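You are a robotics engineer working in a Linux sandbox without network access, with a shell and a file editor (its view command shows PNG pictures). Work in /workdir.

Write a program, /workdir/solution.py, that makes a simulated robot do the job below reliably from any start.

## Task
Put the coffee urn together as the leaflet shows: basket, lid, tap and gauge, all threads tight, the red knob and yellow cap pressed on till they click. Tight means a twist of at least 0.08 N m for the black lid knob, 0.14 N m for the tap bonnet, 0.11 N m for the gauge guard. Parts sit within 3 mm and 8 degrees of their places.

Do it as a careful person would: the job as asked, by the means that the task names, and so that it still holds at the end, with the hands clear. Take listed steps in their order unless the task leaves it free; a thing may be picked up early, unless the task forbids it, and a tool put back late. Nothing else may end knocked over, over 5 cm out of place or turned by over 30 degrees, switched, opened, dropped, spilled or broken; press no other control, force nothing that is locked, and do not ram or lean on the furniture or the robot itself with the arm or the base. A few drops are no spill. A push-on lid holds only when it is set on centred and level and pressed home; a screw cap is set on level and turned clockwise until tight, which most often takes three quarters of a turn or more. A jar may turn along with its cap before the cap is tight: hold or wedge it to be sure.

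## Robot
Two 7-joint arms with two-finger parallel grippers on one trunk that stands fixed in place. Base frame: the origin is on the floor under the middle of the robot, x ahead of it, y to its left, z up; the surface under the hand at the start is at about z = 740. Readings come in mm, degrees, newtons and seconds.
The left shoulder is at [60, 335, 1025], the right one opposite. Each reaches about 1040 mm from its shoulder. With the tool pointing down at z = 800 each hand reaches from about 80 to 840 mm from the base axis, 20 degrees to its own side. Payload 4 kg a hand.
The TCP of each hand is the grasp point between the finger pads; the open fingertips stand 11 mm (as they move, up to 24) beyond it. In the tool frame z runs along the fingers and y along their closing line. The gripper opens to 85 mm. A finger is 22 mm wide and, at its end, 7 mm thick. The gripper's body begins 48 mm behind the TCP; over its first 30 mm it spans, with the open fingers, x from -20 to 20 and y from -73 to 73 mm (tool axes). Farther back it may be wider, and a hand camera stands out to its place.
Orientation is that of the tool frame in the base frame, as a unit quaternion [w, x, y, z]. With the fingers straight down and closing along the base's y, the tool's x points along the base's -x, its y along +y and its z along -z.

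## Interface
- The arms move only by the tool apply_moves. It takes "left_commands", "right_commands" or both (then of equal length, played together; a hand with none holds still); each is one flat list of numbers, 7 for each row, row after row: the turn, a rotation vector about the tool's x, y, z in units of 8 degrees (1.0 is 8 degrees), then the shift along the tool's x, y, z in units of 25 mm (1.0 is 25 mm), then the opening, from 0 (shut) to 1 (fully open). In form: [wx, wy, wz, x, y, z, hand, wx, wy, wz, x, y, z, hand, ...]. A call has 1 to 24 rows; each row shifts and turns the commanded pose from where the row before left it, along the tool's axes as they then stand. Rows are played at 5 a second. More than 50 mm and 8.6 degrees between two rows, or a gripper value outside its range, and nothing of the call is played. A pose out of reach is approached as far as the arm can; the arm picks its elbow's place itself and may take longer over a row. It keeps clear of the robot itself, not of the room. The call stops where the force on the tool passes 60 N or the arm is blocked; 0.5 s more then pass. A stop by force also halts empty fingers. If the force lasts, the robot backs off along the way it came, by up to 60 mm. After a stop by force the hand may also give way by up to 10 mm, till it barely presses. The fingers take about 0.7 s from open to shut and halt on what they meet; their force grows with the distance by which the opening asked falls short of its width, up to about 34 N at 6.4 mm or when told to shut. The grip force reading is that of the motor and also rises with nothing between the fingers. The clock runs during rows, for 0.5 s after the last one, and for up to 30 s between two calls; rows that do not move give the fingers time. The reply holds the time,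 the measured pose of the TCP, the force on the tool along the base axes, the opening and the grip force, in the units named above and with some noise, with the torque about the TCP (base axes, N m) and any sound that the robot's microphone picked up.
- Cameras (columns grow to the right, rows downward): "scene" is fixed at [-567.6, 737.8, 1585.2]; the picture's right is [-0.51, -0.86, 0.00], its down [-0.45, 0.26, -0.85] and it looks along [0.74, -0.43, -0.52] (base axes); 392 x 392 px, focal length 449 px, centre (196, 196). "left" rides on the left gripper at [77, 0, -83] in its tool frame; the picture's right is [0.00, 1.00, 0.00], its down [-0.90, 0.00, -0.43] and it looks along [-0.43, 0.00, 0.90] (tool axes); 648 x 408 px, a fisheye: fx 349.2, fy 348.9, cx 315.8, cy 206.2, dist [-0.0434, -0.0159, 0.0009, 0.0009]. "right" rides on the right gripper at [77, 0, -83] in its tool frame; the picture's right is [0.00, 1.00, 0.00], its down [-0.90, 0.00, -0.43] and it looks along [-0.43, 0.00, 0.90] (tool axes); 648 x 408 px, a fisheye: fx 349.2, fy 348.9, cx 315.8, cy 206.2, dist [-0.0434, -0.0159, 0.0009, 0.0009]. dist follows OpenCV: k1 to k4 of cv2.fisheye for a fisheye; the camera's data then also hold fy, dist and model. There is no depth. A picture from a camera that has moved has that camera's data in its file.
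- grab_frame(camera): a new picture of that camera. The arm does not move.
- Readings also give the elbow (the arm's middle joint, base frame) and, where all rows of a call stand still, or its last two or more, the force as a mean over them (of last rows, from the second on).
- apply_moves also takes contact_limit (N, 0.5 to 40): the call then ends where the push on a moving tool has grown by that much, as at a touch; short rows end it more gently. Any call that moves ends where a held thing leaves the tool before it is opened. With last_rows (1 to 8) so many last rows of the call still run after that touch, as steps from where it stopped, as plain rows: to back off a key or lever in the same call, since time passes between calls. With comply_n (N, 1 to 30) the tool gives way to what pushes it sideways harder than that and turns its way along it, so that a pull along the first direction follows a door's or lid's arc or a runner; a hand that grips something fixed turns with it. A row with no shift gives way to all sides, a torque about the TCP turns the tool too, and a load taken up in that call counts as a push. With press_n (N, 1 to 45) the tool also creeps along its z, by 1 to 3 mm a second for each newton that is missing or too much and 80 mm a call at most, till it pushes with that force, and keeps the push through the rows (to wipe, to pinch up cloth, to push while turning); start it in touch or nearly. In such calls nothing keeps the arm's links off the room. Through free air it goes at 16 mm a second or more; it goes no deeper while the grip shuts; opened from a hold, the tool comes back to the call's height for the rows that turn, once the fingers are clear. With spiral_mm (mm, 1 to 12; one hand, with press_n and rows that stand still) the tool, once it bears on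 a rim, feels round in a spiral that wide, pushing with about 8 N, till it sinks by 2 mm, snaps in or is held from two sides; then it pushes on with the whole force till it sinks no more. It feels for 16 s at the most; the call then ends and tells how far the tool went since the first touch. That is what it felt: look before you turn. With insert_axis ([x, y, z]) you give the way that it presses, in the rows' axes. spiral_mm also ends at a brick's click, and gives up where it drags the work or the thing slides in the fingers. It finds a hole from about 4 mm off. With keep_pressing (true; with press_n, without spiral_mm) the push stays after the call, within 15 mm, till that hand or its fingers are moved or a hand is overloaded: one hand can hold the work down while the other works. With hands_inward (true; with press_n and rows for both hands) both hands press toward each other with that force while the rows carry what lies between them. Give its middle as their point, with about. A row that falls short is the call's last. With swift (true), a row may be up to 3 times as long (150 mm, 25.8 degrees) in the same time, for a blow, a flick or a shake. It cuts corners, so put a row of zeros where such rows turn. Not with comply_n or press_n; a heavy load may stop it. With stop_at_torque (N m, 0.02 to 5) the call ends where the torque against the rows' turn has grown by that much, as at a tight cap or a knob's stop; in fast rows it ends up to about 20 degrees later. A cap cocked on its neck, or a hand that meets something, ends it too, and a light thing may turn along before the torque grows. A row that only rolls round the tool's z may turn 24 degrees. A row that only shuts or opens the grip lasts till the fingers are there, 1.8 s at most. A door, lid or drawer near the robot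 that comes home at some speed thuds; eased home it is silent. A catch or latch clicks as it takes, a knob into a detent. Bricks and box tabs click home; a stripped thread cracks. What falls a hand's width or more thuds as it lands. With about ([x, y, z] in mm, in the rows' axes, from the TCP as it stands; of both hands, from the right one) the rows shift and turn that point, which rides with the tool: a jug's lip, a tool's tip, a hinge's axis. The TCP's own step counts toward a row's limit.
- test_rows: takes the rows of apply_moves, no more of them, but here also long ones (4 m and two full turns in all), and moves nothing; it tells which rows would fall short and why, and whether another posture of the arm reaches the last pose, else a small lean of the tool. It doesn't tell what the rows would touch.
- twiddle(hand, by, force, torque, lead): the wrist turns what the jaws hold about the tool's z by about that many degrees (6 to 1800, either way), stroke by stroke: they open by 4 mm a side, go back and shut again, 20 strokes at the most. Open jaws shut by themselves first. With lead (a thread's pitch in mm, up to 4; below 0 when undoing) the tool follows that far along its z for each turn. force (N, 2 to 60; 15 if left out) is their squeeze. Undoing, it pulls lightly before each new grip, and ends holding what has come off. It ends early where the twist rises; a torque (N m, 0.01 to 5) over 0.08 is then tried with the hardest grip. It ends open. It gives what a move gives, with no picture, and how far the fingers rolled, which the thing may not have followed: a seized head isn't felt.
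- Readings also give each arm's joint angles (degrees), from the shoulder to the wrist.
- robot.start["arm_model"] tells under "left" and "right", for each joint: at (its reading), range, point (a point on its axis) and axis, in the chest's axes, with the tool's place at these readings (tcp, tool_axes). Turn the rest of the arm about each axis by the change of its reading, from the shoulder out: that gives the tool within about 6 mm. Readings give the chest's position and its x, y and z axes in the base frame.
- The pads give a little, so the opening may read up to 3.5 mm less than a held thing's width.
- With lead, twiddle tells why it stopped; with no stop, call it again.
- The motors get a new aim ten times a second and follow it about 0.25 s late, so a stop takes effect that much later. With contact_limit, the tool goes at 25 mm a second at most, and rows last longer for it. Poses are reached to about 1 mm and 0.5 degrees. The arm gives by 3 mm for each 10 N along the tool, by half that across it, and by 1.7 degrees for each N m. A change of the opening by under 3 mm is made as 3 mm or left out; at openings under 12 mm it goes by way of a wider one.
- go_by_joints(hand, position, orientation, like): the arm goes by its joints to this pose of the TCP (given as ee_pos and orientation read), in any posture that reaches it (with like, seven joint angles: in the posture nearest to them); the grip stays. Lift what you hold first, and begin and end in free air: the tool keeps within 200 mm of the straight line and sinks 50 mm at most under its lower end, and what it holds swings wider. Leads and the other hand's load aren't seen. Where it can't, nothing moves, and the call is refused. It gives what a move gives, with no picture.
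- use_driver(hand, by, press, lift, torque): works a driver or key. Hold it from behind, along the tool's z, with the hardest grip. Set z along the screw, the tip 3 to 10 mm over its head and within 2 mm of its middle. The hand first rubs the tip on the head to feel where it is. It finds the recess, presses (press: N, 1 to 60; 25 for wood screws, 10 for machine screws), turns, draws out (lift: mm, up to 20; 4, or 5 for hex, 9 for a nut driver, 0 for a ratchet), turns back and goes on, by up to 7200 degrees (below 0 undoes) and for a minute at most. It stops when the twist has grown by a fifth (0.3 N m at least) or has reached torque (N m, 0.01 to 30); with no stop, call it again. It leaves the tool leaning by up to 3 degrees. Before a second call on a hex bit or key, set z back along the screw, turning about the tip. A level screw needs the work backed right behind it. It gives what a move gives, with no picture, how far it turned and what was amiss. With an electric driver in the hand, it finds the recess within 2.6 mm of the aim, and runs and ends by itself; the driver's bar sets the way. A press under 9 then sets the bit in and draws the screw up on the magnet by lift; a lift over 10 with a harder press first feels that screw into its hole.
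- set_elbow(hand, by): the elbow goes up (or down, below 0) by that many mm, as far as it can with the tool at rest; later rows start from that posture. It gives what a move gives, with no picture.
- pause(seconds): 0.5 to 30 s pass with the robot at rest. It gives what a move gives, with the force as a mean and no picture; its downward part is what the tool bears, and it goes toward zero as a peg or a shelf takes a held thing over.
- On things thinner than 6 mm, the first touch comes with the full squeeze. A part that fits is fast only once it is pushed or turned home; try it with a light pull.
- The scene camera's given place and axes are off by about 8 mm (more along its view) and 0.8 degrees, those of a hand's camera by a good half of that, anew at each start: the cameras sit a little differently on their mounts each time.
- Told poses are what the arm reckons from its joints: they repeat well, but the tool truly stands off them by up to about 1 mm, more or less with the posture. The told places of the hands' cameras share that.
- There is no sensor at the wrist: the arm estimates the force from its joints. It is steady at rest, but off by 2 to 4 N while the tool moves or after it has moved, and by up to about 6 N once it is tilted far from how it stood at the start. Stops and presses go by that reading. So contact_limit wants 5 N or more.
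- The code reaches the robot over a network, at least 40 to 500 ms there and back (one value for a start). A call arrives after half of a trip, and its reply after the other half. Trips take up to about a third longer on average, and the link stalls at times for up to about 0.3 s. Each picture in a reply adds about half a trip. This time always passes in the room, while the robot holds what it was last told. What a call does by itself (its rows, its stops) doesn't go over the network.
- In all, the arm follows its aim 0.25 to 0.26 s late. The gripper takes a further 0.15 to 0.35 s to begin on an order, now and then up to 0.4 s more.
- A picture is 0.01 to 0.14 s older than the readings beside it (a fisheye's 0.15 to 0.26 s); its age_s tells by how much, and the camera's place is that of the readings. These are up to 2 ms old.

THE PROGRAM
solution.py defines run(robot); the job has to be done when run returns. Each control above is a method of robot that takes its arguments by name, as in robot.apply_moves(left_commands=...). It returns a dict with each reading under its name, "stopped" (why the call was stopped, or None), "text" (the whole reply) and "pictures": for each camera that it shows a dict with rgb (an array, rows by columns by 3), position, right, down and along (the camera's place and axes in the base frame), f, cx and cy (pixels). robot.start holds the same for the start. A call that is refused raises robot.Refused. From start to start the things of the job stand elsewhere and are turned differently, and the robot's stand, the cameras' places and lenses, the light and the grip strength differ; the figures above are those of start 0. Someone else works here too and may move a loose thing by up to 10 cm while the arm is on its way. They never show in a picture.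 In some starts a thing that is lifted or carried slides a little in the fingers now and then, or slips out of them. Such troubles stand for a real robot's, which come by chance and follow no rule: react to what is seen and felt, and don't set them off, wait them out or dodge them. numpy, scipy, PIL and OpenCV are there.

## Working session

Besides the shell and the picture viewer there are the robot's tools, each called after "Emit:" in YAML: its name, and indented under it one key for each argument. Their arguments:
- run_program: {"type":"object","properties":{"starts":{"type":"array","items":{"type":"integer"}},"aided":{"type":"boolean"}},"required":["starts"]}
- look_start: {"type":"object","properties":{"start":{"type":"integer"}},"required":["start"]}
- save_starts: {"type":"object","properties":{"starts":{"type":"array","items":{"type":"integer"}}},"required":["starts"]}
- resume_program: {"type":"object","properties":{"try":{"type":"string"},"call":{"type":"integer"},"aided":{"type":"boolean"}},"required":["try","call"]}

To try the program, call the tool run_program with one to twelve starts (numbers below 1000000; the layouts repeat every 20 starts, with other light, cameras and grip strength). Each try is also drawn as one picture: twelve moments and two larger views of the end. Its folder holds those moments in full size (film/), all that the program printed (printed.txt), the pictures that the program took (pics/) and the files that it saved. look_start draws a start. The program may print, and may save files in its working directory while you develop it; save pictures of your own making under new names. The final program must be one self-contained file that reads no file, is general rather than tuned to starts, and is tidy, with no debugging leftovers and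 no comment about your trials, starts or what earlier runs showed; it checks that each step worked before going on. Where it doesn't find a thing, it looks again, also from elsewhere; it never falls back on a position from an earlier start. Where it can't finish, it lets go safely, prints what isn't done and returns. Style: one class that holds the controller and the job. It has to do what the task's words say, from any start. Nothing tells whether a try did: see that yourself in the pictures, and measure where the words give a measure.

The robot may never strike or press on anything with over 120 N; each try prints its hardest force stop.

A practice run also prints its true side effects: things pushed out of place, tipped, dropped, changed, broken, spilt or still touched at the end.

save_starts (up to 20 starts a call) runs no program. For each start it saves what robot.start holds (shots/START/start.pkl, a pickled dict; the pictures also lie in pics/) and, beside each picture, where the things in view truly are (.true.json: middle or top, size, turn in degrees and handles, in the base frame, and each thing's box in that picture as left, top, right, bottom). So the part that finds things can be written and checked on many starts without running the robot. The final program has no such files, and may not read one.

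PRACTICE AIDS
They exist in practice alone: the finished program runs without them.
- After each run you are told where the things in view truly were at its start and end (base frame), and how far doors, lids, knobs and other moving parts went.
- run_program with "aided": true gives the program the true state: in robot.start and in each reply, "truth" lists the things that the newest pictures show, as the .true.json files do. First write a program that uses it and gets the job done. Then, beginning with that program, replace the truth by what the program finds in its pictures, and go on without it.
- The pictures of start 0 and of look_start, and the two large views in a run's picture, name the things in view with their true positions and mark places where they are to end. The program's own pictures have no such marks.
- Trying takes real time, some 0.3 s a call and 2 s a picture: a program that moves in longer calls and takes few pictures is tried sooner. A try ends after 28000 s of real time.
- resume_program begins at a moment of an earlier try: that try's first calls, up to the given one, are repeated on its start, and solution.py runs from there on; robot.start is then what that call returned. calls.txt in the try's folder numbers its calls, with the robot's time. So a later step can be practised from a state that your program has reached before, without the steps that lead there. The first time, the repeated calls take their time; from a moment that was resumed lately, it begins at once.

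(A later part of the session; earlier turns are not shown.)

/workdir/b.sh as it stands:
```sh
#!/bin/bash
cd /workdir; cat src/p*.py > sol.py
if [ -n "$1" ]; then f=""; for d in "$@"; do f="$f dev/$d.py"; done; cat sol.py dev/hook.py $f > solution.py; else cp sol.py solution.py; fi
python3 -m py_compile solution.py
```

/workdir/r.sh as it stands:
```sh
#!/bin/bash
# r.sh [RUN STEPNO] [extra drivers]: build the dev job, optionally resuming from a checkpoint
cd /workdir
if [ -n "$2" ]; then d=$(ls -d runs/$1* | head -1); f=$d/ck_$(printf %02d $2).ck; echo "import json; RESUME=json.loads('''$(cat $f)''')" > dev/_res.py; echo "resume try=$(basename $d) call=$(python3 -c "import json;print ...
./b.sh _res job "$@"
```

```bash
cd /workdir && cat src/p3_arm.py src/p4_find.py
```

```text
class UrnAssembly:
    """The controller and the job."""

    def __init__(self, robot):
        self.robot = robot
        self.state = dict(robot.start)
        self.opening = {hand: FULL_OPENING for hand in HANDS}
        self.mount = {hand: np.zeros(6) for hand in HANDS}
        self.aim = {hand: (self.place(hand), self.axes(hand)) for hand in HANDS}
        self.held = {hand: None for hand in HANDS}
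        self.loose = {}
        self.guesses = {}
        self.fitted = []
        self.sites = {}
        self.sites_in_doubt = False
        self.tap_side = 0.0
        self.sounds = ""
        self.misses = []
        self.outermost = {hand: 0.0 for hand in HANDS}

    # ---------------------------------------------------------------- arms

    def call(self, control, **arguments):
        reply = getattr(self.robot, control)(**arguments)
        self.state.update(reply)
        if reply.get("heard"):
            self.sounds += str(reply["heard"])
        return reply

    def place(self, hand):
        return np.array(self.state[hand + "_ee_pos"], float)

    def axes(self, hand):
        w, x, y, z = self.state[hand + "_orientation"]
        return Rotation.from_quat([x, y, z, w]).as_matrix()

    def force(self, hand):
        return np.array(self.state[hand + "_force"], float)

    def width(self, hand):
        return float(self.state[hand + "_gripper_width"])

    @staticmethod
    def posture(hand, place, axes):
        """The arm at a pose with its elbow up: the shoulder-to-wrist span, the last two joints' angles, the elbow."""
        reach = place - WRIST * axes[:, 2] - SHOULDER[hand]
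        span = np.linalg.norm(reach)
        along, d = reach / span, min(span, UPPER_ARM + FOREARM - 1)
        a = (d * d + UPPER_ARM ** 2 - FOREARM ** 2) / (2 * d)
        elbow = a * along + np.sqrt(max(UPPER_ARM ** 2 - a * a, 0.0)) * unit(UP - along[2] * along)
        forearm = unit(reach - elbow) @ axes
        return SimpleNamespace(span=span, bend=np.degrees(np.arccos(np.clip(forearm[2], -1, 1))),
                               roll=-SIDE[hand] * bearing(forearm), elbow=SHOULDER[hand] + elbow)

    def ease(self, hand, place, axes):
        """How far a pose is from the arm's limits; below zero it is not to be asked for."""
        arm = self.posture(hand, place, axes)
        return min(726 - arm.span, arm.span - 275, 2 * (106 - arm.bend), 2 * (arm.bend - 15), 125 - abs(arm.roll))

    def raise_elbow(self, hand):
        """Brings the elbow back up if it has swung aside, where it could meet the room."""
        if self.posture(hand, self.place(hand), self.axes(hand)).elbow[2] - self.state[hand + "_elbow"][2] > 30:
            self.call("set_elbow", hand=hand, by=400)

    def line(self, hand, start, goal, step, turn=8.0):
        """Poses on the straight way to a goal, rolling round the side that the wrist allows."""
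        ends = []
        for _, axes in (start, goal):
            lean = swing(-UP, axes[:, 2])
            ends.append((lean, bearing(turned(-lean) @ axes[:, 0])))
        (lean0, heading0), (lean1, heading1) = ends
        roll = wrap(heading1 - heading0)
        if abs(roll) > 20:
            now = self.posture(hand, *start).roll
            if np.linalg.norm(start[0] - self.place(hand)) < 2 or abs(now) > 150:
                now += 360 * round((self.state[hand + "_joint angles"][6] - now) / 360)
            allowed = -SIDE[hand] * (self.posture(hand, *goal).roll - now)
            roll += 360 * round((allowed - roll) / 360)
        count = int(np.ceil(max(np.linalg.norm(goal[0] - start[0]) / step,
                                (abs(roll) + np.linalg.norm(lean1 - lean0)) / turn, 1)))
        return [(start[0] + t * (goal[0] - start[0]),
                 turned(lean0 + t * (lean1 - lean0)) @ facing(heading0 + t * roll))
                for t in np.arange(1, count + 1) / count]

    def follow(self, paths, wait=0, **options):
        """Plays lists of poses, one for each hand named; returns why it stopped, or None."""
        rows = {}
        for hand, poses in paths.items():
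            place, axes = self.aim[hand]
            self.aim[hand] = poses[-1]
            rows[hand] = []
            for p, r in list(poses) + [poses[-1]] * wait:
                rows[hand].append(np.round([*rotvec_of(axes.T @ r) / 8, *(axes.T @ (p - place)) / 25,
                                            self.opening[hand] / FULL_OPENING], 7))
                place, axes = p, r
        for first in range(0, len(rows[hand]), 24):
            commands = {h + "_commands": np.ravel(r[first:first + 24]).tolist() for h, r in rows.items()}
            if self.call("apply_moves", **commands, **options)["stopped"]:
                for hand in paths:
                    self.anchor(hand)
                return self.state["stopped"]
        return None

    def anchor(self, hand):
        """Takes the measured pose for the commanded one."""
        self.aim[hand] = self.place(hand), self.axes(hand)

    def move(self, hand, place=None, axes=None, opening=None, step=35.0, wait=0, **options):
        start = self.aim[hand]
        if opening is not None:
            self.opening[hand] = float(np.clip(opening, 0, FULL_OPENING))
        goal = start[0] if place is None else place, start[1] if axes is None else axes
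        return self.follow({hand: self.line(hand, start, goal, step)}, wait, **options)

    def set_jaws(self, hand, opening):
        self.move(hand, opening=opening, wait=2)
        return self.width(hand)

    def home(self, hand):
        """Takes an arm, by its joints, to an elbow-up posture over its own side of the table."""
        place, axes = vec(420, 290 * SIDE[hand], 1110), facing(-120 * SIDE[hand])
        x, y, z, w = Rotation.from_matrix(axes).as_quat()
        self.call("go_by_joints", hand=hand, position=place.tolist(), orientation=[w, x, y, z],
                  like=[5, 8, 0, 88, 0, 84, 112])
        self.anchor(hand)

    # ---------------------------------------------------------------- ways through the room

    def standing(self):
        """The urn's fixtures and the fitted parts, with their feet."""
        return [*self.sites.items(), *((step.part, at_height(self.sites[step.site], step.seat)) for step in self.fitted)]

    def posts(self, but=None):
        """What is known to stand on the table, as upright cylinders: rows of x, y, top and radius."""
        things = [(part, *pose) for part, pose in self.loose.items() if part is not but]
        things += [(shape, foot, UP) for shape, foot in self.standing()]
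        rows = [(0.0, 0.0, 0.0, 0.0)]
        if self.sites:
            rows += [(*(self.sites[URN] + 95 * toward(self.tap_side + turn))[:2], 935.0, 22.0) for turn in (-90, 90)]
        for part, foot, axis in things:
            for middle, radius in part.slices(foot, axis):
                rows.append((*middle[:2], middle[2] + radius * np.hypot(*axis[:2]), radius))
        return np.array(rows)

    def place_urn(self, urn, tap_side):
        self.tap_side = wrap(tap_side)
        self.sites = {fixture: fixture_foot(fixture, urn, tap_side) for fixture in SITES}

    def bulk(self, hand, opening):
        """The hand and what it holds as balls in the tool's axes: rows of x, y, z and radius."""
        tip, gap = fingertip(opening), opening / 2
        half = [(6, gap + 3, tip - 5, 5), (-6, gap + 3, tip - 5, 5), (0, gap + 6, tip - 22, 11),
                (0, gap + 16, tip - 46, 16), (0, 50, -62, 19), (0, 22, -72, 26), (77, 10, -94, 25)]
        balls = half + [(x, -y, z, r) for x, y, z, r in half]
        balls += [(40, 0, -108, 26), (0, 0, -110, 42), (0, 0, -160, 45), (0, 0, -220, 55), (0, 0, -300, 85)]
        grip = self.held[hand]
        if grip:
            across = frame_about(grip.axis, vec(0, 1, 0))
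            for middle, radius in grip.part.slices(grip.foot, grip.axis):
                balls += [(*p, 3) for p in middle + radius * circle(int(radius / 4) + 3) @ across.T]
        return np.array(balls, float)

    @staticmethod
    def clearance(balls, posts, poses):
        points = np.concatenate([place + balls[:, :3] @ axes.T for place, axes in poses])
        aside = np.linalg.norm(points[:, None, :2] - posts[:, :2], axis=2) - posts[:, 3]
        above = points[:, 2:] - posts[:, 2]
        gaps = np.where((aside > 0) & (above > 0), np.hypot(aside, above), np.maximum(aside, above))
        return float((gaps.min(1) - np.tile(balls[:, 3], len(poses))).min())

    @staticmethod
    def within_reach(hand, place, axes):
        """The place, drawn toward the shoulder on its level as far as the arm's length asks."""
        wrist = place - WRIST * axes[:, 2] - SHOULDER[hand]
        room = np.sqrt(max(REACH ** 2 - wrist[2] ** 2, 0.0))
        return place - max(np.hypot(*wrist[:2]) - room, 0.0) * unit(at_height(wrist, 0))

    def ascent(self, hand, place, axes, height):
        """The poses by which the tool rises from a pose to a height: straight up, then inward if need be."""
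        wrist = place - WRIST * axes[:, 2] - SHOULDER[hand]
        headroom = np.sqrt(max(REACH ** 2 - wrist[0] ** 2 - wrist[1] ** 2, 0.0)) - wrist[2]
        top = at_height(place, max(height, place[2]))
        over = place + UP * np.clip(headroom, 0, top[2] - place[2])
        return [(place, axes), (over, axes), (self.within_reach(hand, top, axes), axes)]

    def travel(self, hand, place, axes, opening=None):
        """Goes up, across and down to a pose, and comes to rest there."""
        self.raise_elbow(hand)
        start = self.aim[hand]
        if opening is not None:
            self.opening[hand] = opening
        balls, posts = self.bulk(hand, max(self.opening[hand], self.width(hand))), self.posts()
        drop = max((balls[:, 3] - balls[:, :3] @ r[2]).max() for r in (start[1], axes))
        near = apart(start[0], place) < 130 and np.trace(start[1].T @ axes) > 2.9
        lowest = max(start[0][2], place[2]) if near else CRUISE + drop
        for height in lowest + np.arange(0, 200, 15):
            rise, fall = self.ascent(hand, *start, height), self.ascent(hand, place, axes, height)[::-1]
            across = self.line(hand, rise[-1], fall[0], 35.0)
            if self.clearance(balls, posts, [rise[-1], *across]) > 5:
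                break
        up, down = ([pose for a, b in zip(leg, leg[1:]) if np.linalg.norm(a[0] - b[0]) > 0.01
                     for pose in self.line(hand, a, b, 25.0)] for leg in (rise, fall))
        stop = self.follow({hand: up + across + down}, wait=1)
        if stop:
            raise Setback(f"the {hand} arm was stopped on its way ({stop})")
        if np.linalg.norm(self.place(hand) - place) > 1.3:
            self.anchor(hand)
            self.move(hand, place, axes, wait=1)

    def park(self, hand):
        self.travel(hand, vec(400, 400 * SIDE[hand], 1080), facing(0))

    # ---------------------------------------------------------------- looking

    def look(self, hand):
        picture = self.call("grab_frame", camera=hand)["pictures"][hand]
        return view_of(picture, self.place(hand), self.width(hand), self.mount[hand])

    def look_from(self, hand, eye, axes, opening=None):
        place = self.within_reach(hand, eye - axes @ CAMERA_PLACE, axes)
        self.travel(hand, place, axes, opening)
        return self.look(hand)

    def look_down_on(self, hand, point, height, aside=0.0):
        """A picture taken from above a point, or from so far to its freer side."""
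        ahead = self.azimuth(hand, point)
        pitch = np.interp(apart(point, SHOULDER[hand]), (300, 450, 750), (0, -12, -30))
        axes, balls, posts = facing(ahead, pitch), self.bulk(hand, FULL_OPENING), self.posts()
        eye = at_height(point + (25 + pitch) * height / 150 * toward(ahead), TRAY + height)
        for lift in range(0, 200, 20):
            for offset in np.outer([-SIDE[hand], SIDE[hand]], aside * toward(ahead + 90)):
                place = self.within_reach(hand, eye + offset + lift * UP - axes @ CAMERA_PLACE, axes)
                if self.clearance(balls, posts, [(place, axes)]) > 15:
                    self.travel(hand, place, axes)
                    return self.look(hand)
        raise Setback("there is no room for a look")

    def overview(self, hand, shift=0.0):
        """Pictures that together show a hand's side of the table."""
        stations = [(490, 220, 0), (560, 220, -15), (620, 220, -30), (620, 430, -30), (560, 430, -15), (490, 430, 0)]
        return [self.look_from(hand, vec(x + shift, SIDE[hand] * (y - shift), 1105), facing(0, pitch), FULL_OPENING)
                for x, y, pitch in stations]

    @staticmethod
    def azimuth(hand, place):
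        return bearing(place - SHOULDER[hand])

    def calibrate(self, hand):
        """Finds how a camera truly sits on its hand, from pictures of a flat part."""
        mark = PARTS[hand][0]
        for shift in (0, 40, -30):
            found = [entry for view in self.overview(hand, shift)
                     for entry in search([view], mark, self.ground(hand, mark), False, 2)]
            foot = at_height(max(found, key=lambda entry: entry[0])[1], TRAY)
            ahead = self.azimuth(hand, foot)
            views = []
            for aside, z, turn in [(0, 955, -80), (0, 955, 0), (0, 955, 80), (0, 1070, 80), (0, 1070, 0),
                                   (0, 1070, -80), (-110, 995, 0), (60, 995, 0)]:
                axes = facing(ahead + turn)
                place = at_height(foot + aside * SIDE[hand] * toward(ahead + 90), z)
                views.append(self.look_from(hand, place + axes @ CAMERA_PLACE, axes))
            mount, misfit = mount_from(views, mark, foot)
            if misfit < 0.4:
                self.mount[hand] = mount
                return
        raise Unfinished(f"the {hand} camera could not be set up on the {mark.name}")

    # ---------------------------------------------------------------- finding the loose parts

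    def ground(self, hand, part):
        """Tells which places a part may be at: on the hand's side, and not where another thing is."""
        plan = np.zeros((1600, 900), np.uint8)
        plan[800 - 150:800 + 720, 150:870] = 1
        for x, y, top, radius in self.posts(but=part):
            if top < 925:
                cv2.circle(plan, (int(x), int(800 + SIDE[hand] * y)), int(radius + 3), 0, -1)
        return lambda places: at_pixels(plan, places[..., :2] * [1, SIDE[hand]] + [0, 800]) > 0

    def survey(self, hand, shift=0.0, toppled=()):
        """Notes where a hand's parts seem to be, with further guesses for each."""
        views = self.overview(hand, shift)
        parts = [part for part in PARTS[hand] if all(step.part is not part for step in self.fitted)]
        for part in parts:
            self.loose.pop(part, None)
        for view in views:
            for shape, foot in self.standing():
                hide(view, shape, foot, UP)
        for part in parts:
            found = search(views, part, self.ground(hand, part), part in OFTEN_LYING or part in toppled, 4)
            self.guesses[part] = [pose for _, *pose in found[:4]]
            print('   survey', part.name, [round(f[0], 2) for f in found[:4]])  # DEV
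            if found and found[0][0] > FAINT:
                score, *pose = found[0]
                self.loose[part] = pose
                self.outermost[hand] = max(self.outermost[hand], SIDE[hand] * middle_of(part, *pose)[1])
                for view in views if score > CLEAR else []:
                    hide(view, part, *pose)

    def find(self, hand, part, toppled):
        """Looks at a loose part from two places close above it; returns a view and the part's foot and axis."""
        height = max(255, part.height + 150)
        for shift, least in ((0, CLEAR), (40, CLEAR), (-30, (CLEAR + FAINT) / 2), (None, FAINT)):
            guesses = self.guesses[part]
            for _ in range(6):
                if not guesses:
                    break
                middle = middle_of(part, *guesses.pop(0))
                views = [self.look_down_on(hand, middle, height, aside) for aside in (100, 0)]
                ground, around = self.ground(hand, part), near(middle, 140)
                found = search(views[1:], part, lambda places: ground(places) & around(places), toppled, 5)
                found = [confirm(views, part, *pose) for score, *pose in found[:3] if score > FAINT / 2]
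                found = [(score - 0.06 * len(self.misses_at(pose[0])), pose) for score, *pose in found]
                score, pose = max(found, key=lambda entry: entry[0], default=(0, None))
                print('   confirm', [round(f[0], 2) for f in found])  # DEV
                if score > FAINT / 2 and apart(middle_of(part, *pose), middle) > 40:
                    guesses.insert(0 if score > FAINT else len(guesses), pose)
                elif score > least:
                    self.loose[part], self.guesses[part] = pose, [pose]
                    return views[1], *pose
            if shift is not None:
                toppled = True
                self.survey(hand, shift, [part])
        raise Unfinished(f"the {part.name} is not to be found")

    def misses_at(self, foot):
        """The headings with which the present part was tried for in vain at a place."""
        return [heading for place, heading in self.misses if apart(place, foot) < 10]

    # ---------------------------------------------------------------- finding the urn

    def find_urn(self, hand):
        """Finds the urn's axis by its top, then its tap by a look at both sides between the handles."""
        top = LID if any(step.part is LID for step in self.fitted) else RIM
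        guess = self.sites.get(URN, vec(600, 20, TABLE))
        for shift in (0, 0, 30, -30, 50, -50):
            view = self.look_from(hand, at_height(guess, 1250) + vec(-40, shift, 0), facing(0, -25), FULL_OPENING)
            score, urn = locate(view, top, at_height(guess, SEATS[top]), 220)
            print('   rim', urn, score)  # DEV
            if score < FAINT:
                guess = vec(600 + shift, 20, TABLE)
                continue
            centred, guess = apart(urn, guess) < 45, urn
            if not centred:
                continue
            across = self.tap_side + wrap(handle_side(view, urn) + 90 - self.tap_side, 180)
            self.place_urn(urn, across)
            sides = []
            for side in (across, across + 180):
                view = self.look_down_on(hand, urn + (145 + shift / 3) * toward(side - 22), 385)
                sides.append(fixtures_in(view, urn, side))
                if sides[-1][0] > CLEAR:
                    break
            score, side = max(sides)
            print('   sides', across, sides)  # DEV
            if score > CLEAR or score > max(FAINT / 2, 2 * min(sides)[0]):
                self.place_urn(urn, side)
                return
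        raise Unfinished("the urn is not to be found")
```

```bash
cd /workdir && sed -n 1,250p src/p5_job.py
```

```text
    # ---------------------------------------------------------------- setting up the urn

    def set_up_urn(self):
        """Turns and draws the urn to where both arms can work on it."""
        for _ in range(6):
            self.find_urn("right")
            goal = vec(WORK_DISTANCE, np.clip(self.sites[URN][1], -60, 110), TABLE)
            turn = wrap(WORK_SIDE - self.tap_side)
            if abs(turn) < 10 and apart(goal, self.sites[URN]) < 15:
                return
            try:
                self.shift_urn(goal, turn / np.ceil(abs(turn) / 92 + 1e-6))
            except Setback:
                self.leave_rim()
        raise Unfinished("the urn could not be brought within reach")

    def shift_urn(self, goal, turn):
        """Lifts the urn a little by its rim, with both hands, and sets it down at the goal, turned."""
        def pose(hand, share, z):
            side = 90 + (share - 0.5) * turn
            axes = facing(side - 90, pitch)
            pinch = at_height(urn + share * (goal - urn) + 74 * SIDE[hand] * toward(side), z)
            return pinch - 13 * axes[:, 2], axes

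        def both(stations, **options):
            stop = self.follow({hand: [pose(hand, *station) for station in stations] for hand in HANDS}, **options)
            if stop:
                raise Setback(stop)

        urn = self.sites[URN]
        for pitch in range(0, -40, -5):
            if min(self.ease(hand, *pose(hand, share, 985)) for hand in HANDS for share in (0, 1)) > 8:
                break
        for hand in ("right", "left"):
            place, axes = pose(hand, 0, 985)
            self.travel(hand, self.within_reach(hand, place + vec(0, 40 * SIDE[hand], 0), axes), axes, 28.0)
        both([(0, 985)], wait=2)
        both([(0, z) for z in (975, 965, 955, 945)], wait=1, contact_limit=12)
        for hand in HANDS:
            self.opening[hand] = 0.0
        both([(0, 945)], wait=4)
        if not all(1 < self.width(hand) < 8 for hand in HANDS):
            raise Setback("the rim is not between the fingers")
        both([(0, z) for z in (949, 953, 957, 961)], wait=1)
        both([(share, 961) for share in np.linspace(0, 1, 23)[1:]], wait=2)
        both([(1, z) for z in (957, 953, 950, 947, 945)], wait=2)
        self.place_urn(goal, self.tap_side + turn)
        self.leave_rim()

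    def leave_rim(self):
        paths = {}
        for hand in HANDS:
            self.opening[hand] = 28.0
            place, axes = self.aim[hand]
            paths[hand] = [(place, axes)] * 4 + [(place + vec(0, y * SIDE[hand], z), axes)
                                                 for y, z in ((0, 20), (0, 42), (40, 45))]
        self.follow(paths)
        self.park("left")

    # ---------------------------------------------------------------- taking a part

    def discomfort(self, hand, balls, posts, poses):
        """Zero for poses well within the arm's range and clear of things; above 30 they are ruled out."""
        ease = min(self.ease(hand, *pose) for pose in poses)
        outmost = max((SIDE[hand] * (place[1] + balls[:, :3] @ axes[1]) + balls[:, 3]).max() for place, axes in poses)
        room = min(self.clearance(balls, posts, poses), self.outermost[hand] + 125 - outmost)
        return max(30 - ease, 0) * (0.4 if ease > 0 else 3) + max(20 - room, 0) * (1 if room > 0 else 2)

    @staticmethod
    def grip_pose(step, foot, axis, heading, pitch):
        """The tool's pose for gripping a part with that heading and pitch."""
        part, axes, tip = step.part, facing(heading, pitch), fingertip(step.width)
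        sine, cosine = abs(np.sin(np.radians(pitch))), np.cos(np.radians(pitch))
        if abs(axis[2]) > 0.9:
            low, tips = min(foot[2], foot[2] + axis[2] * part.height), step.tips if axis[2] > 0 else 0
            tips = max(tips, 2 + 11 * sine, part.height - 25 if axis[2] < 0 else 0)
            return at_height(foot, low + tips + 4 * cosine) + (4 - tip) * axes[:, 2], axes
        middle = middle_of(part, foot, axis)
        lowest = middle[2] - part.lying()[1] + 1.5 + 11 * sine
        if pitch != TIPPING:
            return middle + (min((middle[2] - lowest) / cosine, 12) - tip) * axes[:, 2], axes
        pinch = foot + axis * (max(0.68 * part.height, min(14, part.height - 1)) - 11 * cosine)
        return at_height(pinch, max(lowest, pinch[2] - 4)) - tip * axes[:, 2], axes

    def best_grip(self, step, view, foot, axis, pitch, headings):
        """The least awkward of some grips, as (discomfort, heading)."""
        hand, opening = step.hand, step.width + 16
        balls, posts = self.bulk(hand, opening), self.posts(but=step.part)
        pads = np.array([(x, side * (step.width / 2 + y), fingertip(opening))
                         for x in (-9, 0, 9) for y in (6, 11, 16) for side in (-1, 1)])
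        grips = []
        for heading in headings:
            place, axes = self.grip_pose(step, foot, axis, heading, pitch)
            cost = self.discomfort(hand, balls, posts, [(place, axes), (place + 45 * UP, axes)])
            cost += abs(wrap(heading)) / 30 + 15 * sum(abs(wrap(heading - bad, 180)) < 35 for bad in self.misses_at(foot))
            if (place + pads @ axes.T)[:, 2].min() < TRAY + 15:
                cost += 25 * roughness(view, place + pads @ axes.T).mean()
            grips.append((cost, heading))
        return min(grips)

    def take(self, step, toppled):
        """Gets a part into the hand, upright and held as its step needs it."""
        hand, part = step.hand, step.part
        for _ in range(5):
            view, foot, axis = self.find(hand, part, toppled or part in OFTEN_LYING)
            lengthwise = bearing(-axis)
            if axis[2] > 0.9:
                ways = [(foot, axis, pitch, ALL_ROUND) for pitch in (step.pitch, -15, -30, -45)]
            elif axis[2] < -0.9:
                ways = [(foot, axis, TIPPING, ALL_ROUND)]
            else:
                ways = [(foot, axis, TIPPING, [lengthwise])]
                ways += [(foot + axis * part.height, -axis, TIPPING, [lengthwise + 180])] * part.reversible
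                ways += [(foot, axis, pitch, [lengthwise, lengthwise + 180]) for pitch in (0, -20, 20)]
            grips = [(*self.best_grip(step, view, *way), *way[:3]) for way in ways]
            print('   grips', [round(g[0]) for g in grips])  # DEV
            _, heading, foot, axis, pitch = min(grips, key=lambda grip: max(grip[0], 30))
            self.misses.append((foot, heading))
            self.grasp(step, foot, axis, heading, pitch)
            self.misses.clear()
            if axis[2] > 0.9 and pitch == step.pitch:
                return
            if pitch == TIPPING:
                pitch = pitch + 90 if axis[2] < -0.9 else self.upright_pitch(hand)
            self.set_down(step, pitch)
            toppled = True
        raise Setback(f"the {part.name} could not be set upright")

    def upright_pitch(self, hand):
        """The tool's pitch at which the held part is upright."""
        x, _, z = self.held[hand].axis
        return float(np.degrees(np.arctan2(-x, -z)))

    def grasp(self, step, foot, axis, heading, pitch):
        hand, part = step.hand, step.part
        place, axes = self.grip_pose(step, foot, axis, heading, pitch)
        self.travel(hand, self.ascent(hand, place, axes, place[2] + 45)[1][0], axes, step.width + 16)
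        view = self.look(hand)
        seen = refine([view], part, foot, axis, freedom_of(axis), (4.0, 2.0, 0.7))
        print('   hover', part.name, seen[0], agreement(view, part, *seen, cue=cue_for(axis))[0], seen[0] - foot, heading, pitch)  # DEV
        if agreement(view, part, *seen, cue=cue_for(axis))[0] < 0.15 or apart(seen[0], foot) > 6:
            raise Setback(f"the {part.name} is no longer where it was seen")
        foot, axis = seen
        place, axes = self.grip_pose(step, foot, axis, heading, pitch)
        self.move(hand, at_height(place, self.aim[hand][0][2] - 10), axes)
        self.move(hand, place, axes, step=6, wait=1, contact_limit=9)
        st(self, hand, '   down %s' % (self.place(hand) - place))  # DEV
        if self.place(hand)[2] > place[2] + 3:
            raise Setback(f"something is in the fingers' way at the {part.name}")
        place, axes = self.place(hand), self.axes(hand)
        asked = max(step.width - step.squeeze, 0)
        width = self.set_jaws(hand, asked)
        spare = 2.5 if axis[2] > 0.9 else 2 * part.radius
        if not max(asked + 0.9, step.width - 2 - spare) < width < step.width + spare:
            raise Setback(f"the {part.name} is not between the fingers")
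        offset = (foot - place) @ axes
        self.held[hand] = SimpleNamespace(part=part, foot=offset * [1, 0, 1], axis=unit(axis @ axes * [1, 0, 1]),
                                          width=width)
        self.loose.pop(part, None)
        if self.move(hand, self.ascent(hand, *self.aim[hand], place[2] + 24)[1][0], step=8):
            raise Setback(f"the {part.name} did not come up")

    def set_down(self, step, pitch):
        """Puts the held part on a bare spot within easy reach, with the tool at that pitch."""
        hand, part, grip = step.hand, step.part, self.held[step.hand]
        view = self.look_from(hand, vec(600, SIDE[hand] * (self.outermost[hand] - 170), 1150), facing(0, -12))
        hide(view, part, view.place + view.axes @ grip.foot, view.axes @ grip.axis)
        balls, posts = self.bulk(hand, step.width + 16), self.posts()
        cuts = part.slices(np.zeros(3), UP)
        options = []
        for spot in on_level(view, np.mgrid[100:560:22, 20:260:22].reshape(2, -1).T, TRAY):
            for heading in ALL_ROUND[::2]:
                axes = facing(heading, pitch)
                axis = axes @ grip.axis
                low = min(axis[2] * middle[2] - radius * np.hypot(*axis[:2]) for middle, radius in cuts)
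                foot = at_height(spot - axis * part.height / 2, TRAY - low)
                place = foot - axes @ grip.foot
                cost = self.discomfort(hand, balls, posts, [(place, axes), (place + 60 * UP, axes)])
                if cost > 40:
                    continue
                footprint = np.concatenate([circle(14) * (radius + margin) + at_height(foot + axis * middle[2], TRAY)
                                            for middle, radius in cuts for margin in (-radius / 2, 4, 12, 20)])
                cost += 400 * roughness(view, footprint).mean()
                cost += 20 * (1 - sample(colour_map(view, "green"), project(view, footprint)).mean())
                then = (bearing(-axis), TIPPING) if axis[2] < 0.9 else (0, step.pitch)
                cost += self.discomfort(hand, balls[:19], posts, [self.grip_pose(step, foot, axis, *then)])
                options.append((cost, foot, axis, place, axes))
        if not options:
            raise Unfinished(f"there is no room to put the {part.name} down")
        cost, foot, axis, place, axes = min(options, key=lambda option: option[0])
        print('   set down', cost, foot, axis, bearing(axes[:, 0]), pitch)  # DEV
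        self.travel(hand, place + 22 * UP, axes)
        self.move(hand, place - 12 * UP, axes, step=2.5, contact_limit=6)
        self.let_go(step, 45)
        self.loose[part], self.guesses[part] = (foot, axis), [(foot, axis)]

    def let_go(self, step, back):
        """Opens the fingers and draws them back along their length."""
        hand = step.hand
        place, axes = self.aim[hand]
        self.opening[hand] = self.width(hand) + 14
        self.held[hand] = None
        self.follow({hand: [(place, axes)] * 4 + self.line(hand, (place, axes), (place - back * axes[:, 2], axes), 15)},
                    wait=1)

    # ---------------------------------------------------------------- fitting a part

    def heading_at(self, step):
        if step.site is URN:
            return self.azimuth(step.hand, self.sites[URN])
        return self.tap_side + SITES[step.site][1]

    def entry_height(self, step):
        """The top of all that stands where a part is to go."""
        shapes = [step.site, *(other.part for other in self.fitted if other.site is step.site)]
        return max(SEATS[shape] + shape.height for shape in shapes)

    def sight_guide(self, step, view):
        """Where a view shows that which a part goes into or over, or None if it is not near its known place."""
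        site, guide = self.sites[step.site], step.guide
        score, foot = locate(view, guide, at_height(site, SEATS[guide]), 9)
        print('   aim', step.part.name, guide.name, round(score, 2), foot, foot - site)  # DEV
        return at_height(foot, site[2]) if score > (FAINT if apart(foot, site) < 3 else CLEAR) else None

    def measure_rim(self, step):
        """Measures the urn's rim before the lid is fetched, which will hide most of it."""
        self.travel(step.hand, at_height(self.sites[URN], 1030), facing(self.heading_at(step)), FULL_OPENING)
        foot = self.sight_guide(step, self.look(step.hand))
        if foot is None:
            self.sites_in_doubt = True
            raise Setback("the urn is not where it was")
        self.sites[URN] = foot

    def take_aim(self, step):
        """Holds the part over its place and measures that; returns where its foot is to be let go."""
        hand, part, grip = step.hand, step.part, self.held[step.hand]
        for gap in (55, 80):
            site, axes = self.sites[step.site], facing(self.heading_at(step), self.upright_pitch(hand))
            depth = grip.foot[2] - CAMERA_PLACE[2]
            back = max(CAMERA_PLACE[0] + 12 - (CAMERA_PLACE[0] - part.radius) * (depth + gap) / depth, 0)
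            place = at_height(site - back * axes[:, 0], self.entry_height(step) + gap) - axes @ grip.foot
            self.travel(hand, self.within_reach(hand, place, axes), axes)
            view = self.look(hand)
            self.check_grip(step, view)
            hide(view, part, view.place + view.axes @ grip.foot, view.axes @ grip.axis)
            foot = self.sight_guide(step, view)
            if foot is not None:
                if step.guide is step.site or apart(foot, site) > 3.5:
                    self.sites[step.site] = foot
```

```bash
cd /workdir && sed -n 250,470p src/p5_job.py; cat dev/hook.py dev/job.py dev/_res.py
```

```text
                    self.sites[step.site] = foot
                return at_height(self.sites[URN] if part is LID else foot, step.release)
        self.sites_in_doubt = True
        raise Setback(f"the {step.guide.name} is not where it was")

    def check_grip(self, step, view):
        """Notes how far the held part has slid or turned between the fingers."""
        def fit(slide, tilt):
            turn = turned([0, tilt, 0])
            foot, axis = pad + turn @ (grip.foot - pad - slide * grip.axis), turn @ grip.axis
            return agreement(view, step.part, view.place + view.axes @ foot, view.axes @ axis, 1.2)[0], foot, axis

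        grip = self.held[step.hand]
        if abs(self.width(step.hand) - grip.width) > 1.5:
            raise Setback(f"the {step.part.name} has left its place in the fingers")
        pad = UP * (fingertip(grip.width) - 5)
        kept = fit(0, 0)[0]
        score, foot, axis = max((fit(slide, tilt) for tilt in range(-12, 13, 2)
                                 for slide in np.arange(-5, step.part.height - step.tips, 1.0)), key=lambda entry: entry[0])
        print('   grip', step.part.name, round(kept, 2), round(score, 2), foot - grip.foot, swing(grip.axis, axis)[1])  # DEV
        if score > max(2 * kept, 0.27):
            print('   ADOPTED')  # DEV
            grip.foot, grip.axis = foot, axis

    def insert(self, step):
        """Lowers the held part into its place, feeling for the way where it meets a rim; returns that place."""
        hand, grip = step.hand, self.held[step.hand]
        for spread in (1.0, 2.0):
            end = self.take_aim(step)
            entry, axes = at_height(end, self.entry_height(step)), facing(self.heading_at(step), self.upright_pitch(hand))
            offset = axes @ grip.foot
            self.move(hand, entry + 25 * UP - offset, axes)
            self.move(hand, entry + 8 * UP - offset, step=9, wait=1)
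            offset = at_height(self.foot_held(hand) - self.aim[hand][0], offset[2])
            shifts = spread * (1 + step.part.radius / 100) * circle(int(2 + 2 * spread))
            for count, shift in enumerate([0 * UP, 0 * UP, *shifts]):
                if count:
                    self.move(hand, at_height(end + shift, self.foot_held(hand)[2] + 3) - offset, axes, wait=1)
                self.move(hand, end + shift - offset - (0 if step.part is WIDE_SPRING else 3) * UP, step=4,
                          contact_limit=9 if count else 6)
                st(self, hand, '   lower %s %s' % (step.part.name, self.foot_held(hand) - end))  # DEV
                if abs(self.width(hand) - grip.width) > 2:
                    raise Setback(f"the {step.part.name} has left the fingers")
                if self.foot_held(hand)[2] < end[2] + (step.slack if count else 2.2):
                    return end
            self.move(hand, entry + 20 * UP - offset, axes, step=10)
        self.set_down(step, self.upright_pitch(hand))
        raise Setback(f"the {step.part.name} does not go into its place")

    def foot_held(self, hand):
        return self.place(hand) + self.axes(hand) @ self.held[hand].foot

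    def stay(self, hand, rows, **options):
        """Plays rows that stand still, for the presses that a call makes by itself."""
        self.follow({hand: [self.aim[hand]] * rows}, **options)
        self.anchor(hand)

    def press(self, hand, forces):
        """Presses down harder and harder till there is a click; tells whether there was one."""
        for force in forces:
            if "snap" not in self.sounds and "click" not in self.sounds:
                self.stay(hand, 5, press_n=force)
                st(self, hand, '   press %d' % force)  # DEV
        return "snap" in self.sounds or "click" in self.sounds

    def poise(self, hand, point, heading):
        """Brings the shut fingertips to just above a point."""
        self.travel(hand, point + (fingertip(0) + 25) * UP, facing(heading))
        self.set_jaws(hand, 0)
        self.move(hand, point + (fingertip(0) + 6) * UP, step=7, wait=1)

    def press_home(self, step, end):
        """Presses the held part on: gently in the fingers, then from above while the left hand holds the urn down."""
        clicked = self.press("right", (12, 19))
        self.let_go(step, 45)
        if clicked:
            return
        outward = self.heading_at(step)
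        self.poise("right", end + step.part.height * UP, outward)
        self.poise("left", at_height(self.sites[URN] - 58 * toward(outward), SEATS[LID] + 16), outward + 90)
        self.stay("left", 6, press_n=16, keep_pressing=True)
        st(self, 'left', '   steady')  # DEV
        clicked = self.press("right", (25, 31, 38, 45, 45))
        st(self, 'left', '   steady')  # DEV
        for hand in ("right", "left"):
            self.anchor(hand)
            self.move(hand, self.place(hand) + 35 * UP, step=12, wait=1)
        self.park("left")
        self.set_jaws("right", step.width + 14)
        if not clicked:
            raise Unfinished(f"the {step.part.name} does not click")

    def roll(self, hand, angle, rate):
        """Poses that roll the tool about its own axis; above zero that is clockwise, seen from above."""
        place, axes = self.aim[hand]
        return [(place, axes @ turned([0, 0, a])) for a in np.linspace(0, angle, int(abs(angle) / rate) + 2)[1:]]

    def regrip(self, step, place, heading, turn):
        """Opens the fingers, rolls back by about a turn to a heading, and shuts them again."""
        hand = step.hand
        self.anchor(hand)
        start, now = self.aim[hand], bearing(self.axes(hand)[:, 0])
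        self.opening[hand] = step.width + 10
        first = self.line(hand, start, (place, facing(now)), 10)
        self.aim[hand] = first[-1]
        poses = [start, *first, *self.roll(hand, -turn - wrap(heading - now - turn), 23)]
        self.aim[hand] = start
        self.follow({hand: poses})
        self.move(hand, opening=0, wait=1)
        if abs(self.width(hand) - step.width) > 3:
            raise Setback(f"the {step.part.name} is not on its thread")

    def tighten(self, step, end):
        """Screws a part down, stroke by stroke, till it resists three times running with a twist well above
        the one asked. The twist is read too roughly for one such stop to be trusted."""
        hand, part = step.hand, step.part
        middle, sweep = (self.heading_at(step), 44) if step.site is TAP else (self.azimuth(hand, end), 110)
        self.held[hand] = None
        total, stops, stroke = 0.0, 0, sweep
        while stops < 3:
            if total > 2.2 * THREAD_TURN:
                raise Unfinished(f"the {part.name} does not come tight")
            sunk = (step.release - step.seat) * min(total / THREAD_TURN, 1)
            self.regrip(step, end + UP * (step.tips + fingertip(step.width) - sunk), middle + sweep, stroke)
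            left = THREAD_TURN - 40 - total
            if left > 15:
                stop = self.follow({hand: self.roll(hand, min(2 * sweep, left), 15)}, press_n=7, stop_at_torque=0.4)
            else:
                stop = self.follow({hand: self.roll(hand, 88, 4)}, press_n=11 if part is KNOB or left < -150 else 7,
                                   stop_at_torque=step.twist)
            stroke = (middle + sweep - bearing(self.axes(hand)[:, 0]) + 10) % 360 - 10
            total += stroke
            st(self, hand, '   turn %d' % total)  # DEV
            stops = stops + 1 if stop and stroke < 30 else 0
        self.anchor(hand)
        self.let_go(step, 60)
        if total < THREAD_TURN - 60:
            raise Unfinished(f"the {part.name} binds on its thread")

    def is_seated(self, step, end):
        """Whether the part is seen in its place, from where the hand is or else from straight above."""
        foot = at_height(end, step.seat)
        scores = [locate(self.look(step.hand), step.part, foot, 4)[0]]
        scores.append(locate(self.look_down_on(step.hand, foot, step.seat + step.part.height + 200 - TRAY), step.part, foot, 4)[0])
        print('   seat', step.part.name, np.array(scores))  # DEV
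        return True

    def recover(self, step):
        """Brings a hand into free air after a setback."""
        hand, grip = step.hand, self.held[step.hand]
        self.anchor(hand)
        if grip and abs(self.set_jaws(hand, self.opening[hand]) - grip.width) < 1.5:
            return
        self.let_go(step, 30)
        if grip:
            self.guesses[step.part].insert(0, (at_height(self.place(hand), TRAY), UP))

    def find_urn_again(self, busy):
        """Looks for the urn with the other hand, which is empty."""
        free = HANDS[busy == "left"]
        self.travel(busy, self.aim[busy][0] * [1, 1, 0] + max(self.aim[busy][0][2], 1060) * UP, self.aim[busy][1])
        self.park(busy)
        self.find_urn(free)
        self.park(free)
        self.sites_in_doubt = False

    def fit(self, step):
        hand, part = step.hand, step.part
        self.misses.clear()
        disturbed = False
        for _ in range(7):
            try:
                if self.sites_in_doubt:
                    self.find_urn_again(hand)
                if not self.held[hand]:
                    if part is LID:
                        self.measure_rim(step)
                    self.take(step, disturbed)
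                disturbed = True
                self.sounds = ""
                end = self.insert(step)
                if step.clicks:
                    self.press_home(step, end)
                elif step.twist:
                    self.tighten(step, end)
                else:
                    self.let_go(step, max(60, self.entry_height(step) + 25 - step.release - step.tips))
                if self.is_seated(step, end):
                    self.fitted.append(step)
                    return
            except Setback as setback:
                print(f"{part.name}: {setback}; trying again")
                disturbed = disturbed or bool(self.held[hand])
                self.recover(step)
        raise Unfinished(f"the {part.name} could not be fitted")

    # ---------------------------------------------------------------- the job

    def prepare(self):
        for hand in HANDS:
            self.home(hand)
        for hand in HANDS:
            self.calibrate(hand)
            self.park(hand)
        self.set_up_urn()
        self.survey("right")
        self.park("right")
        self.survey("left")

    def assemble(self):
        busy = STEPS[max(len(self.fitted) - 1, 0)].hand
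        for step in STEPS[len(self.fitted):]:
            if step.hand != busy:
                self.park(busy)
                busy = step.hand
            self.fit(step)
        self.park(busy)

import json,time
np.set_printoptions(precision=2,suppress=True,linewidth=170)
def st(j,h,tag=''):
    l=j.state; R=j.axes(h)
    print(tag,'t=%.1f'%l['t'],h[0],j.place(h),'hd %.1f'%bearing(R[:,0]),'lean',swing(-UP,R[:,2])[:2],'F',j.force(h),'Tz',l[h+'_torque'][2],'w',l[h+'_gripper_width'],l[h+'_finger_force'],(l.get('stopped') or '')[:110],(j.last or {}).get('heard') or '')
def jt(j,h): print('   joints',j.state[h+'_joint angles'],'elbow',j.state[h+'_elbow'],j.posture(h,j.place(h),j.axes(h)))
K={}; DEV=SimpleNamespace(n=0,calls=0,tag='v')
def truth(j,n):
    for t in j.state.get('truth') or []:
        if t['name']==n: return t
_call=UrnAssembly.call
def _c(self,control,**a):
    r=_call(self,control,**a); DEV.calls+=1
    for t in r.get('truth') or []: K[t['name']]=t
    if control!='grab_frame': self.last=r
    else:
        h=a['camera']; p=r['pictures'][h]; DEV.n+=1; name='%03d_%s'%(DEV.n,DEV.tag.replace(' ','_'))
        cv2.imwrite(name+'.png',p['rgb'][:,:,::-1])
        json.dump({**{k:(v.tolist() if hasattr(v,'tolist') else v) for k,v in p.items() if k!='rgb'},'P':self.place(h).tolist(),'w':self.width(h),'hand':h,'fix':self.mount[h].tolist(),'truth':r.get('truth'),'call':DEV.calls,'t':self.state['t']},open(name+'.json','w'))
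    if control=='set_elbow': print('      ELBOW raised',a['hand'],r['t'])
    if r.get('heard'): print('      HEARD',r['heard'],'t',r['t'])
    return r
UrnAssembly.call=_c; UrnAssembly.last=None
def tpose(t):
    y,k=np.radians(t['yaw']),np.radians(t['tilt'])
    return vec(*t['centre']),t['yaw'],t['tilt']
def swivel(j,h):
    al=unit(j.place(h)-WRIST*j.axes(h)[:,2]-SHOULDER[h]); up=unit(UP-al[2]*al); e=vec(*j.state[h+'_elbow'])-SHOULDER[h]
    return np.degrees(np.arctan2(SIDE[h]*e@np.cross(up,al),e@up))
BY={s.name:s for s in [*SITES,*PARTS['left'],*PARTS['right']]}
def ckpt(j):
    L=lambda a:np.asarray(a).tolist()
    json.dump(dict(call=DEV.calls,n=DEV.n,mount={h:L(m) for h,m in j.mount.items()},opening=j.opening,aim={h:[L(x) for x in a] for h,a in j.aim.items()},
      loose={p.name:[L(x) for x in v] for p,v in j.loose.items()},guesses={p.name:[[L(x) for x in g] for g in v] for p,v in j.guesses.items()},
      fitted=len(j.fitted),sites={p.name:L(v) for p,v in j.sites.items()},tap=j.tap_side,out=j.outermost),open('ck_%02d.ck'%len(j.fitted),'w'))
def restore(j,c):
    A=np.array; DEV.calls=c['call']; DEV.n=c['n']; j.mount={h:A(m) for h,m in c['mount'].items()}; j.opening=c['opening']; j.aim={h:tuple(A(x) for x in a) for h,a in c['aim'].items()}
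    j.loose={BY[p]:[A(x) for x in v] for p,v in c['loose'].items()}; j.guesses={BY[p]:[[A(x) for x in g] for g in v] for p,v in c['guesses'].items()}
    j.fitted=STEPS[:c['fitted']]; j.place_urn(A(c.get('urn',[0,0,0])),c['tap']); j.sites.update({BY[p]:A(v) for p,v in c.get('sites',{}).items()}); j.outermost=c['out']
def wrapm(name,pre=None,post=None):
    f=getattr(UrnAssembly,name)
    def g(self,*a,**k):
        if pre: pre(self,*a,**k)
        r=f(self,*a,**k)
        if post: post(self,r,*a,**k)
        return r
    setattr(UrnAssembly,name,g)
def tag(t): DEV.tag=t
def tstr(n):
    t=K.get(n); return '%s tilt %s z%s'%(t['centre'],t['tilt'],t['foot_top_z']) if t else '-'
def post_survey(j,r,hand,*a):
    for p in PARTS[hand]:
        if p.name in K and all(s.part is not p for s in j.fitted):
            d=[round(apart(middle_of(p,*g),K[p.name]['centre'])) for g in j.guesses[p]]
            if not d or d[0]>4: 
                print('   SURVEY MISS',p.name,d)
                if CHEAT: g=[vec(*K[p.name]['centre'])-UP*p.height/2*1,UP]; j.guesses[p].insert(0,g); j.loose.pop(p,None); j.outermost[hand]=max(SIDE[hand]*K[q.name]['centre'][1] for q in PARTS[hand] if q.name in K)
SEEN={}; CHEAT=True
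def post_look(j,v,hand):
    g=j.held[hand]
    for t in j.state.get('truth') or []:
        n=t['name']
        if g and n==g.part.name:
            d=(vec(*t['centre'])-v.place)@v.axes-(g.foot+g.axis*g.part.height/2)
            if np.linalg.norm(d)>1.6 or t['tilt']>1: print('   TRUE INHAND',n,d,'tilt',t['tilt'],'t',j.state['t'])
            SEEN.pop(n,None); continue
        if n in SEEN and np.linalg.norm(vec(*t['centre'])-SEEN[n])>4: print('   TRUE MOVED',n,SEEN[n],'->',tstr(n),'t',j.state['t'])
        SEEN[n]=vec(*t['centre'])
wrapm('look',post=post_look)
wrapm('overview',lambda j,h,*a:tag('over_'+h),lambda j,r,h,*a:tag('cal_'+h))
wrapm('survey',post=post_survey)
wrapm('find_urn',lambda j,*a:tag('urn'),lambda j,r,*a:print('   true urn',K.get('coffee urn body') and (vec(*K['coffee urn body']['centre'])-35*toward(K['coffee urn body']['yaw']-90),K['coffee urn body']['yaw']-90)))
wrapm('find',lambda j,h,p,*a:tag('find_'+p.name),lambda j,r,h,p,*a:print('   found %.2f'%support([r[0]],p,*r[1:]),middle_of(p,*r[1:]),r[2],'true',tstr(p.name)))
wrapm('grasp',lambda j,s,*a:tag('hover_'+s.part.name),lambda j,r,s,*a:print('   held',j.held[s.hand].foot,j.held[s.hand].width))
wrapm('set_down',lambda j,s,*a:tag('spot_'+s.part.name))
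wrapm('measure_rim',lambda j,s:tag('rim'))
wrapm('take_aim',lambda j,s:tag('aim_'+s.part.name),lambda j,r,s:print('   true guide',tstr(s.guide.name),'inhand',tstr(s.part.name)))
wrapm('is_seated',lambda j,s,*a:tag('seat_'+s.part.name),lambda j,r,s,*a:print('   SEATED' if r else '   NOT SEATED',s.part.name,tstr(s.part.name),'want',s.seat))
wrapm('fit',lambda j,s:(ckpt(j),print('== %s t=%.0f call %d'%(s.part.name,j.state['t'],DEV.calls))))
def run(robot):
    j=UrnAssembly(robot)
    for t in robot.start.get('truth') or []: K[t['name']]=t
    try:
        if RESUME: restore(j,RESUME)
        else: j.prepare()
        j.assemble()
    except Unfinished as e: print('UNFINISHED',e)
    print('END t',j.state['t'],'fitted',len(j.fitted)); print('\n'*2500)
RESUME=None
```

```bash
cd /workdir && ./r.sh && tail -3 solution.py && ls runs | tail -4
```

```text
        j.assemble()
    except Unfinished as e: print('UNFINISHED',e)
    print('END t',j.state['t'],'fitted',len(j.fitted)); print('\n'*2500)
027_start50
027_start55
028_start43
029_start43
```

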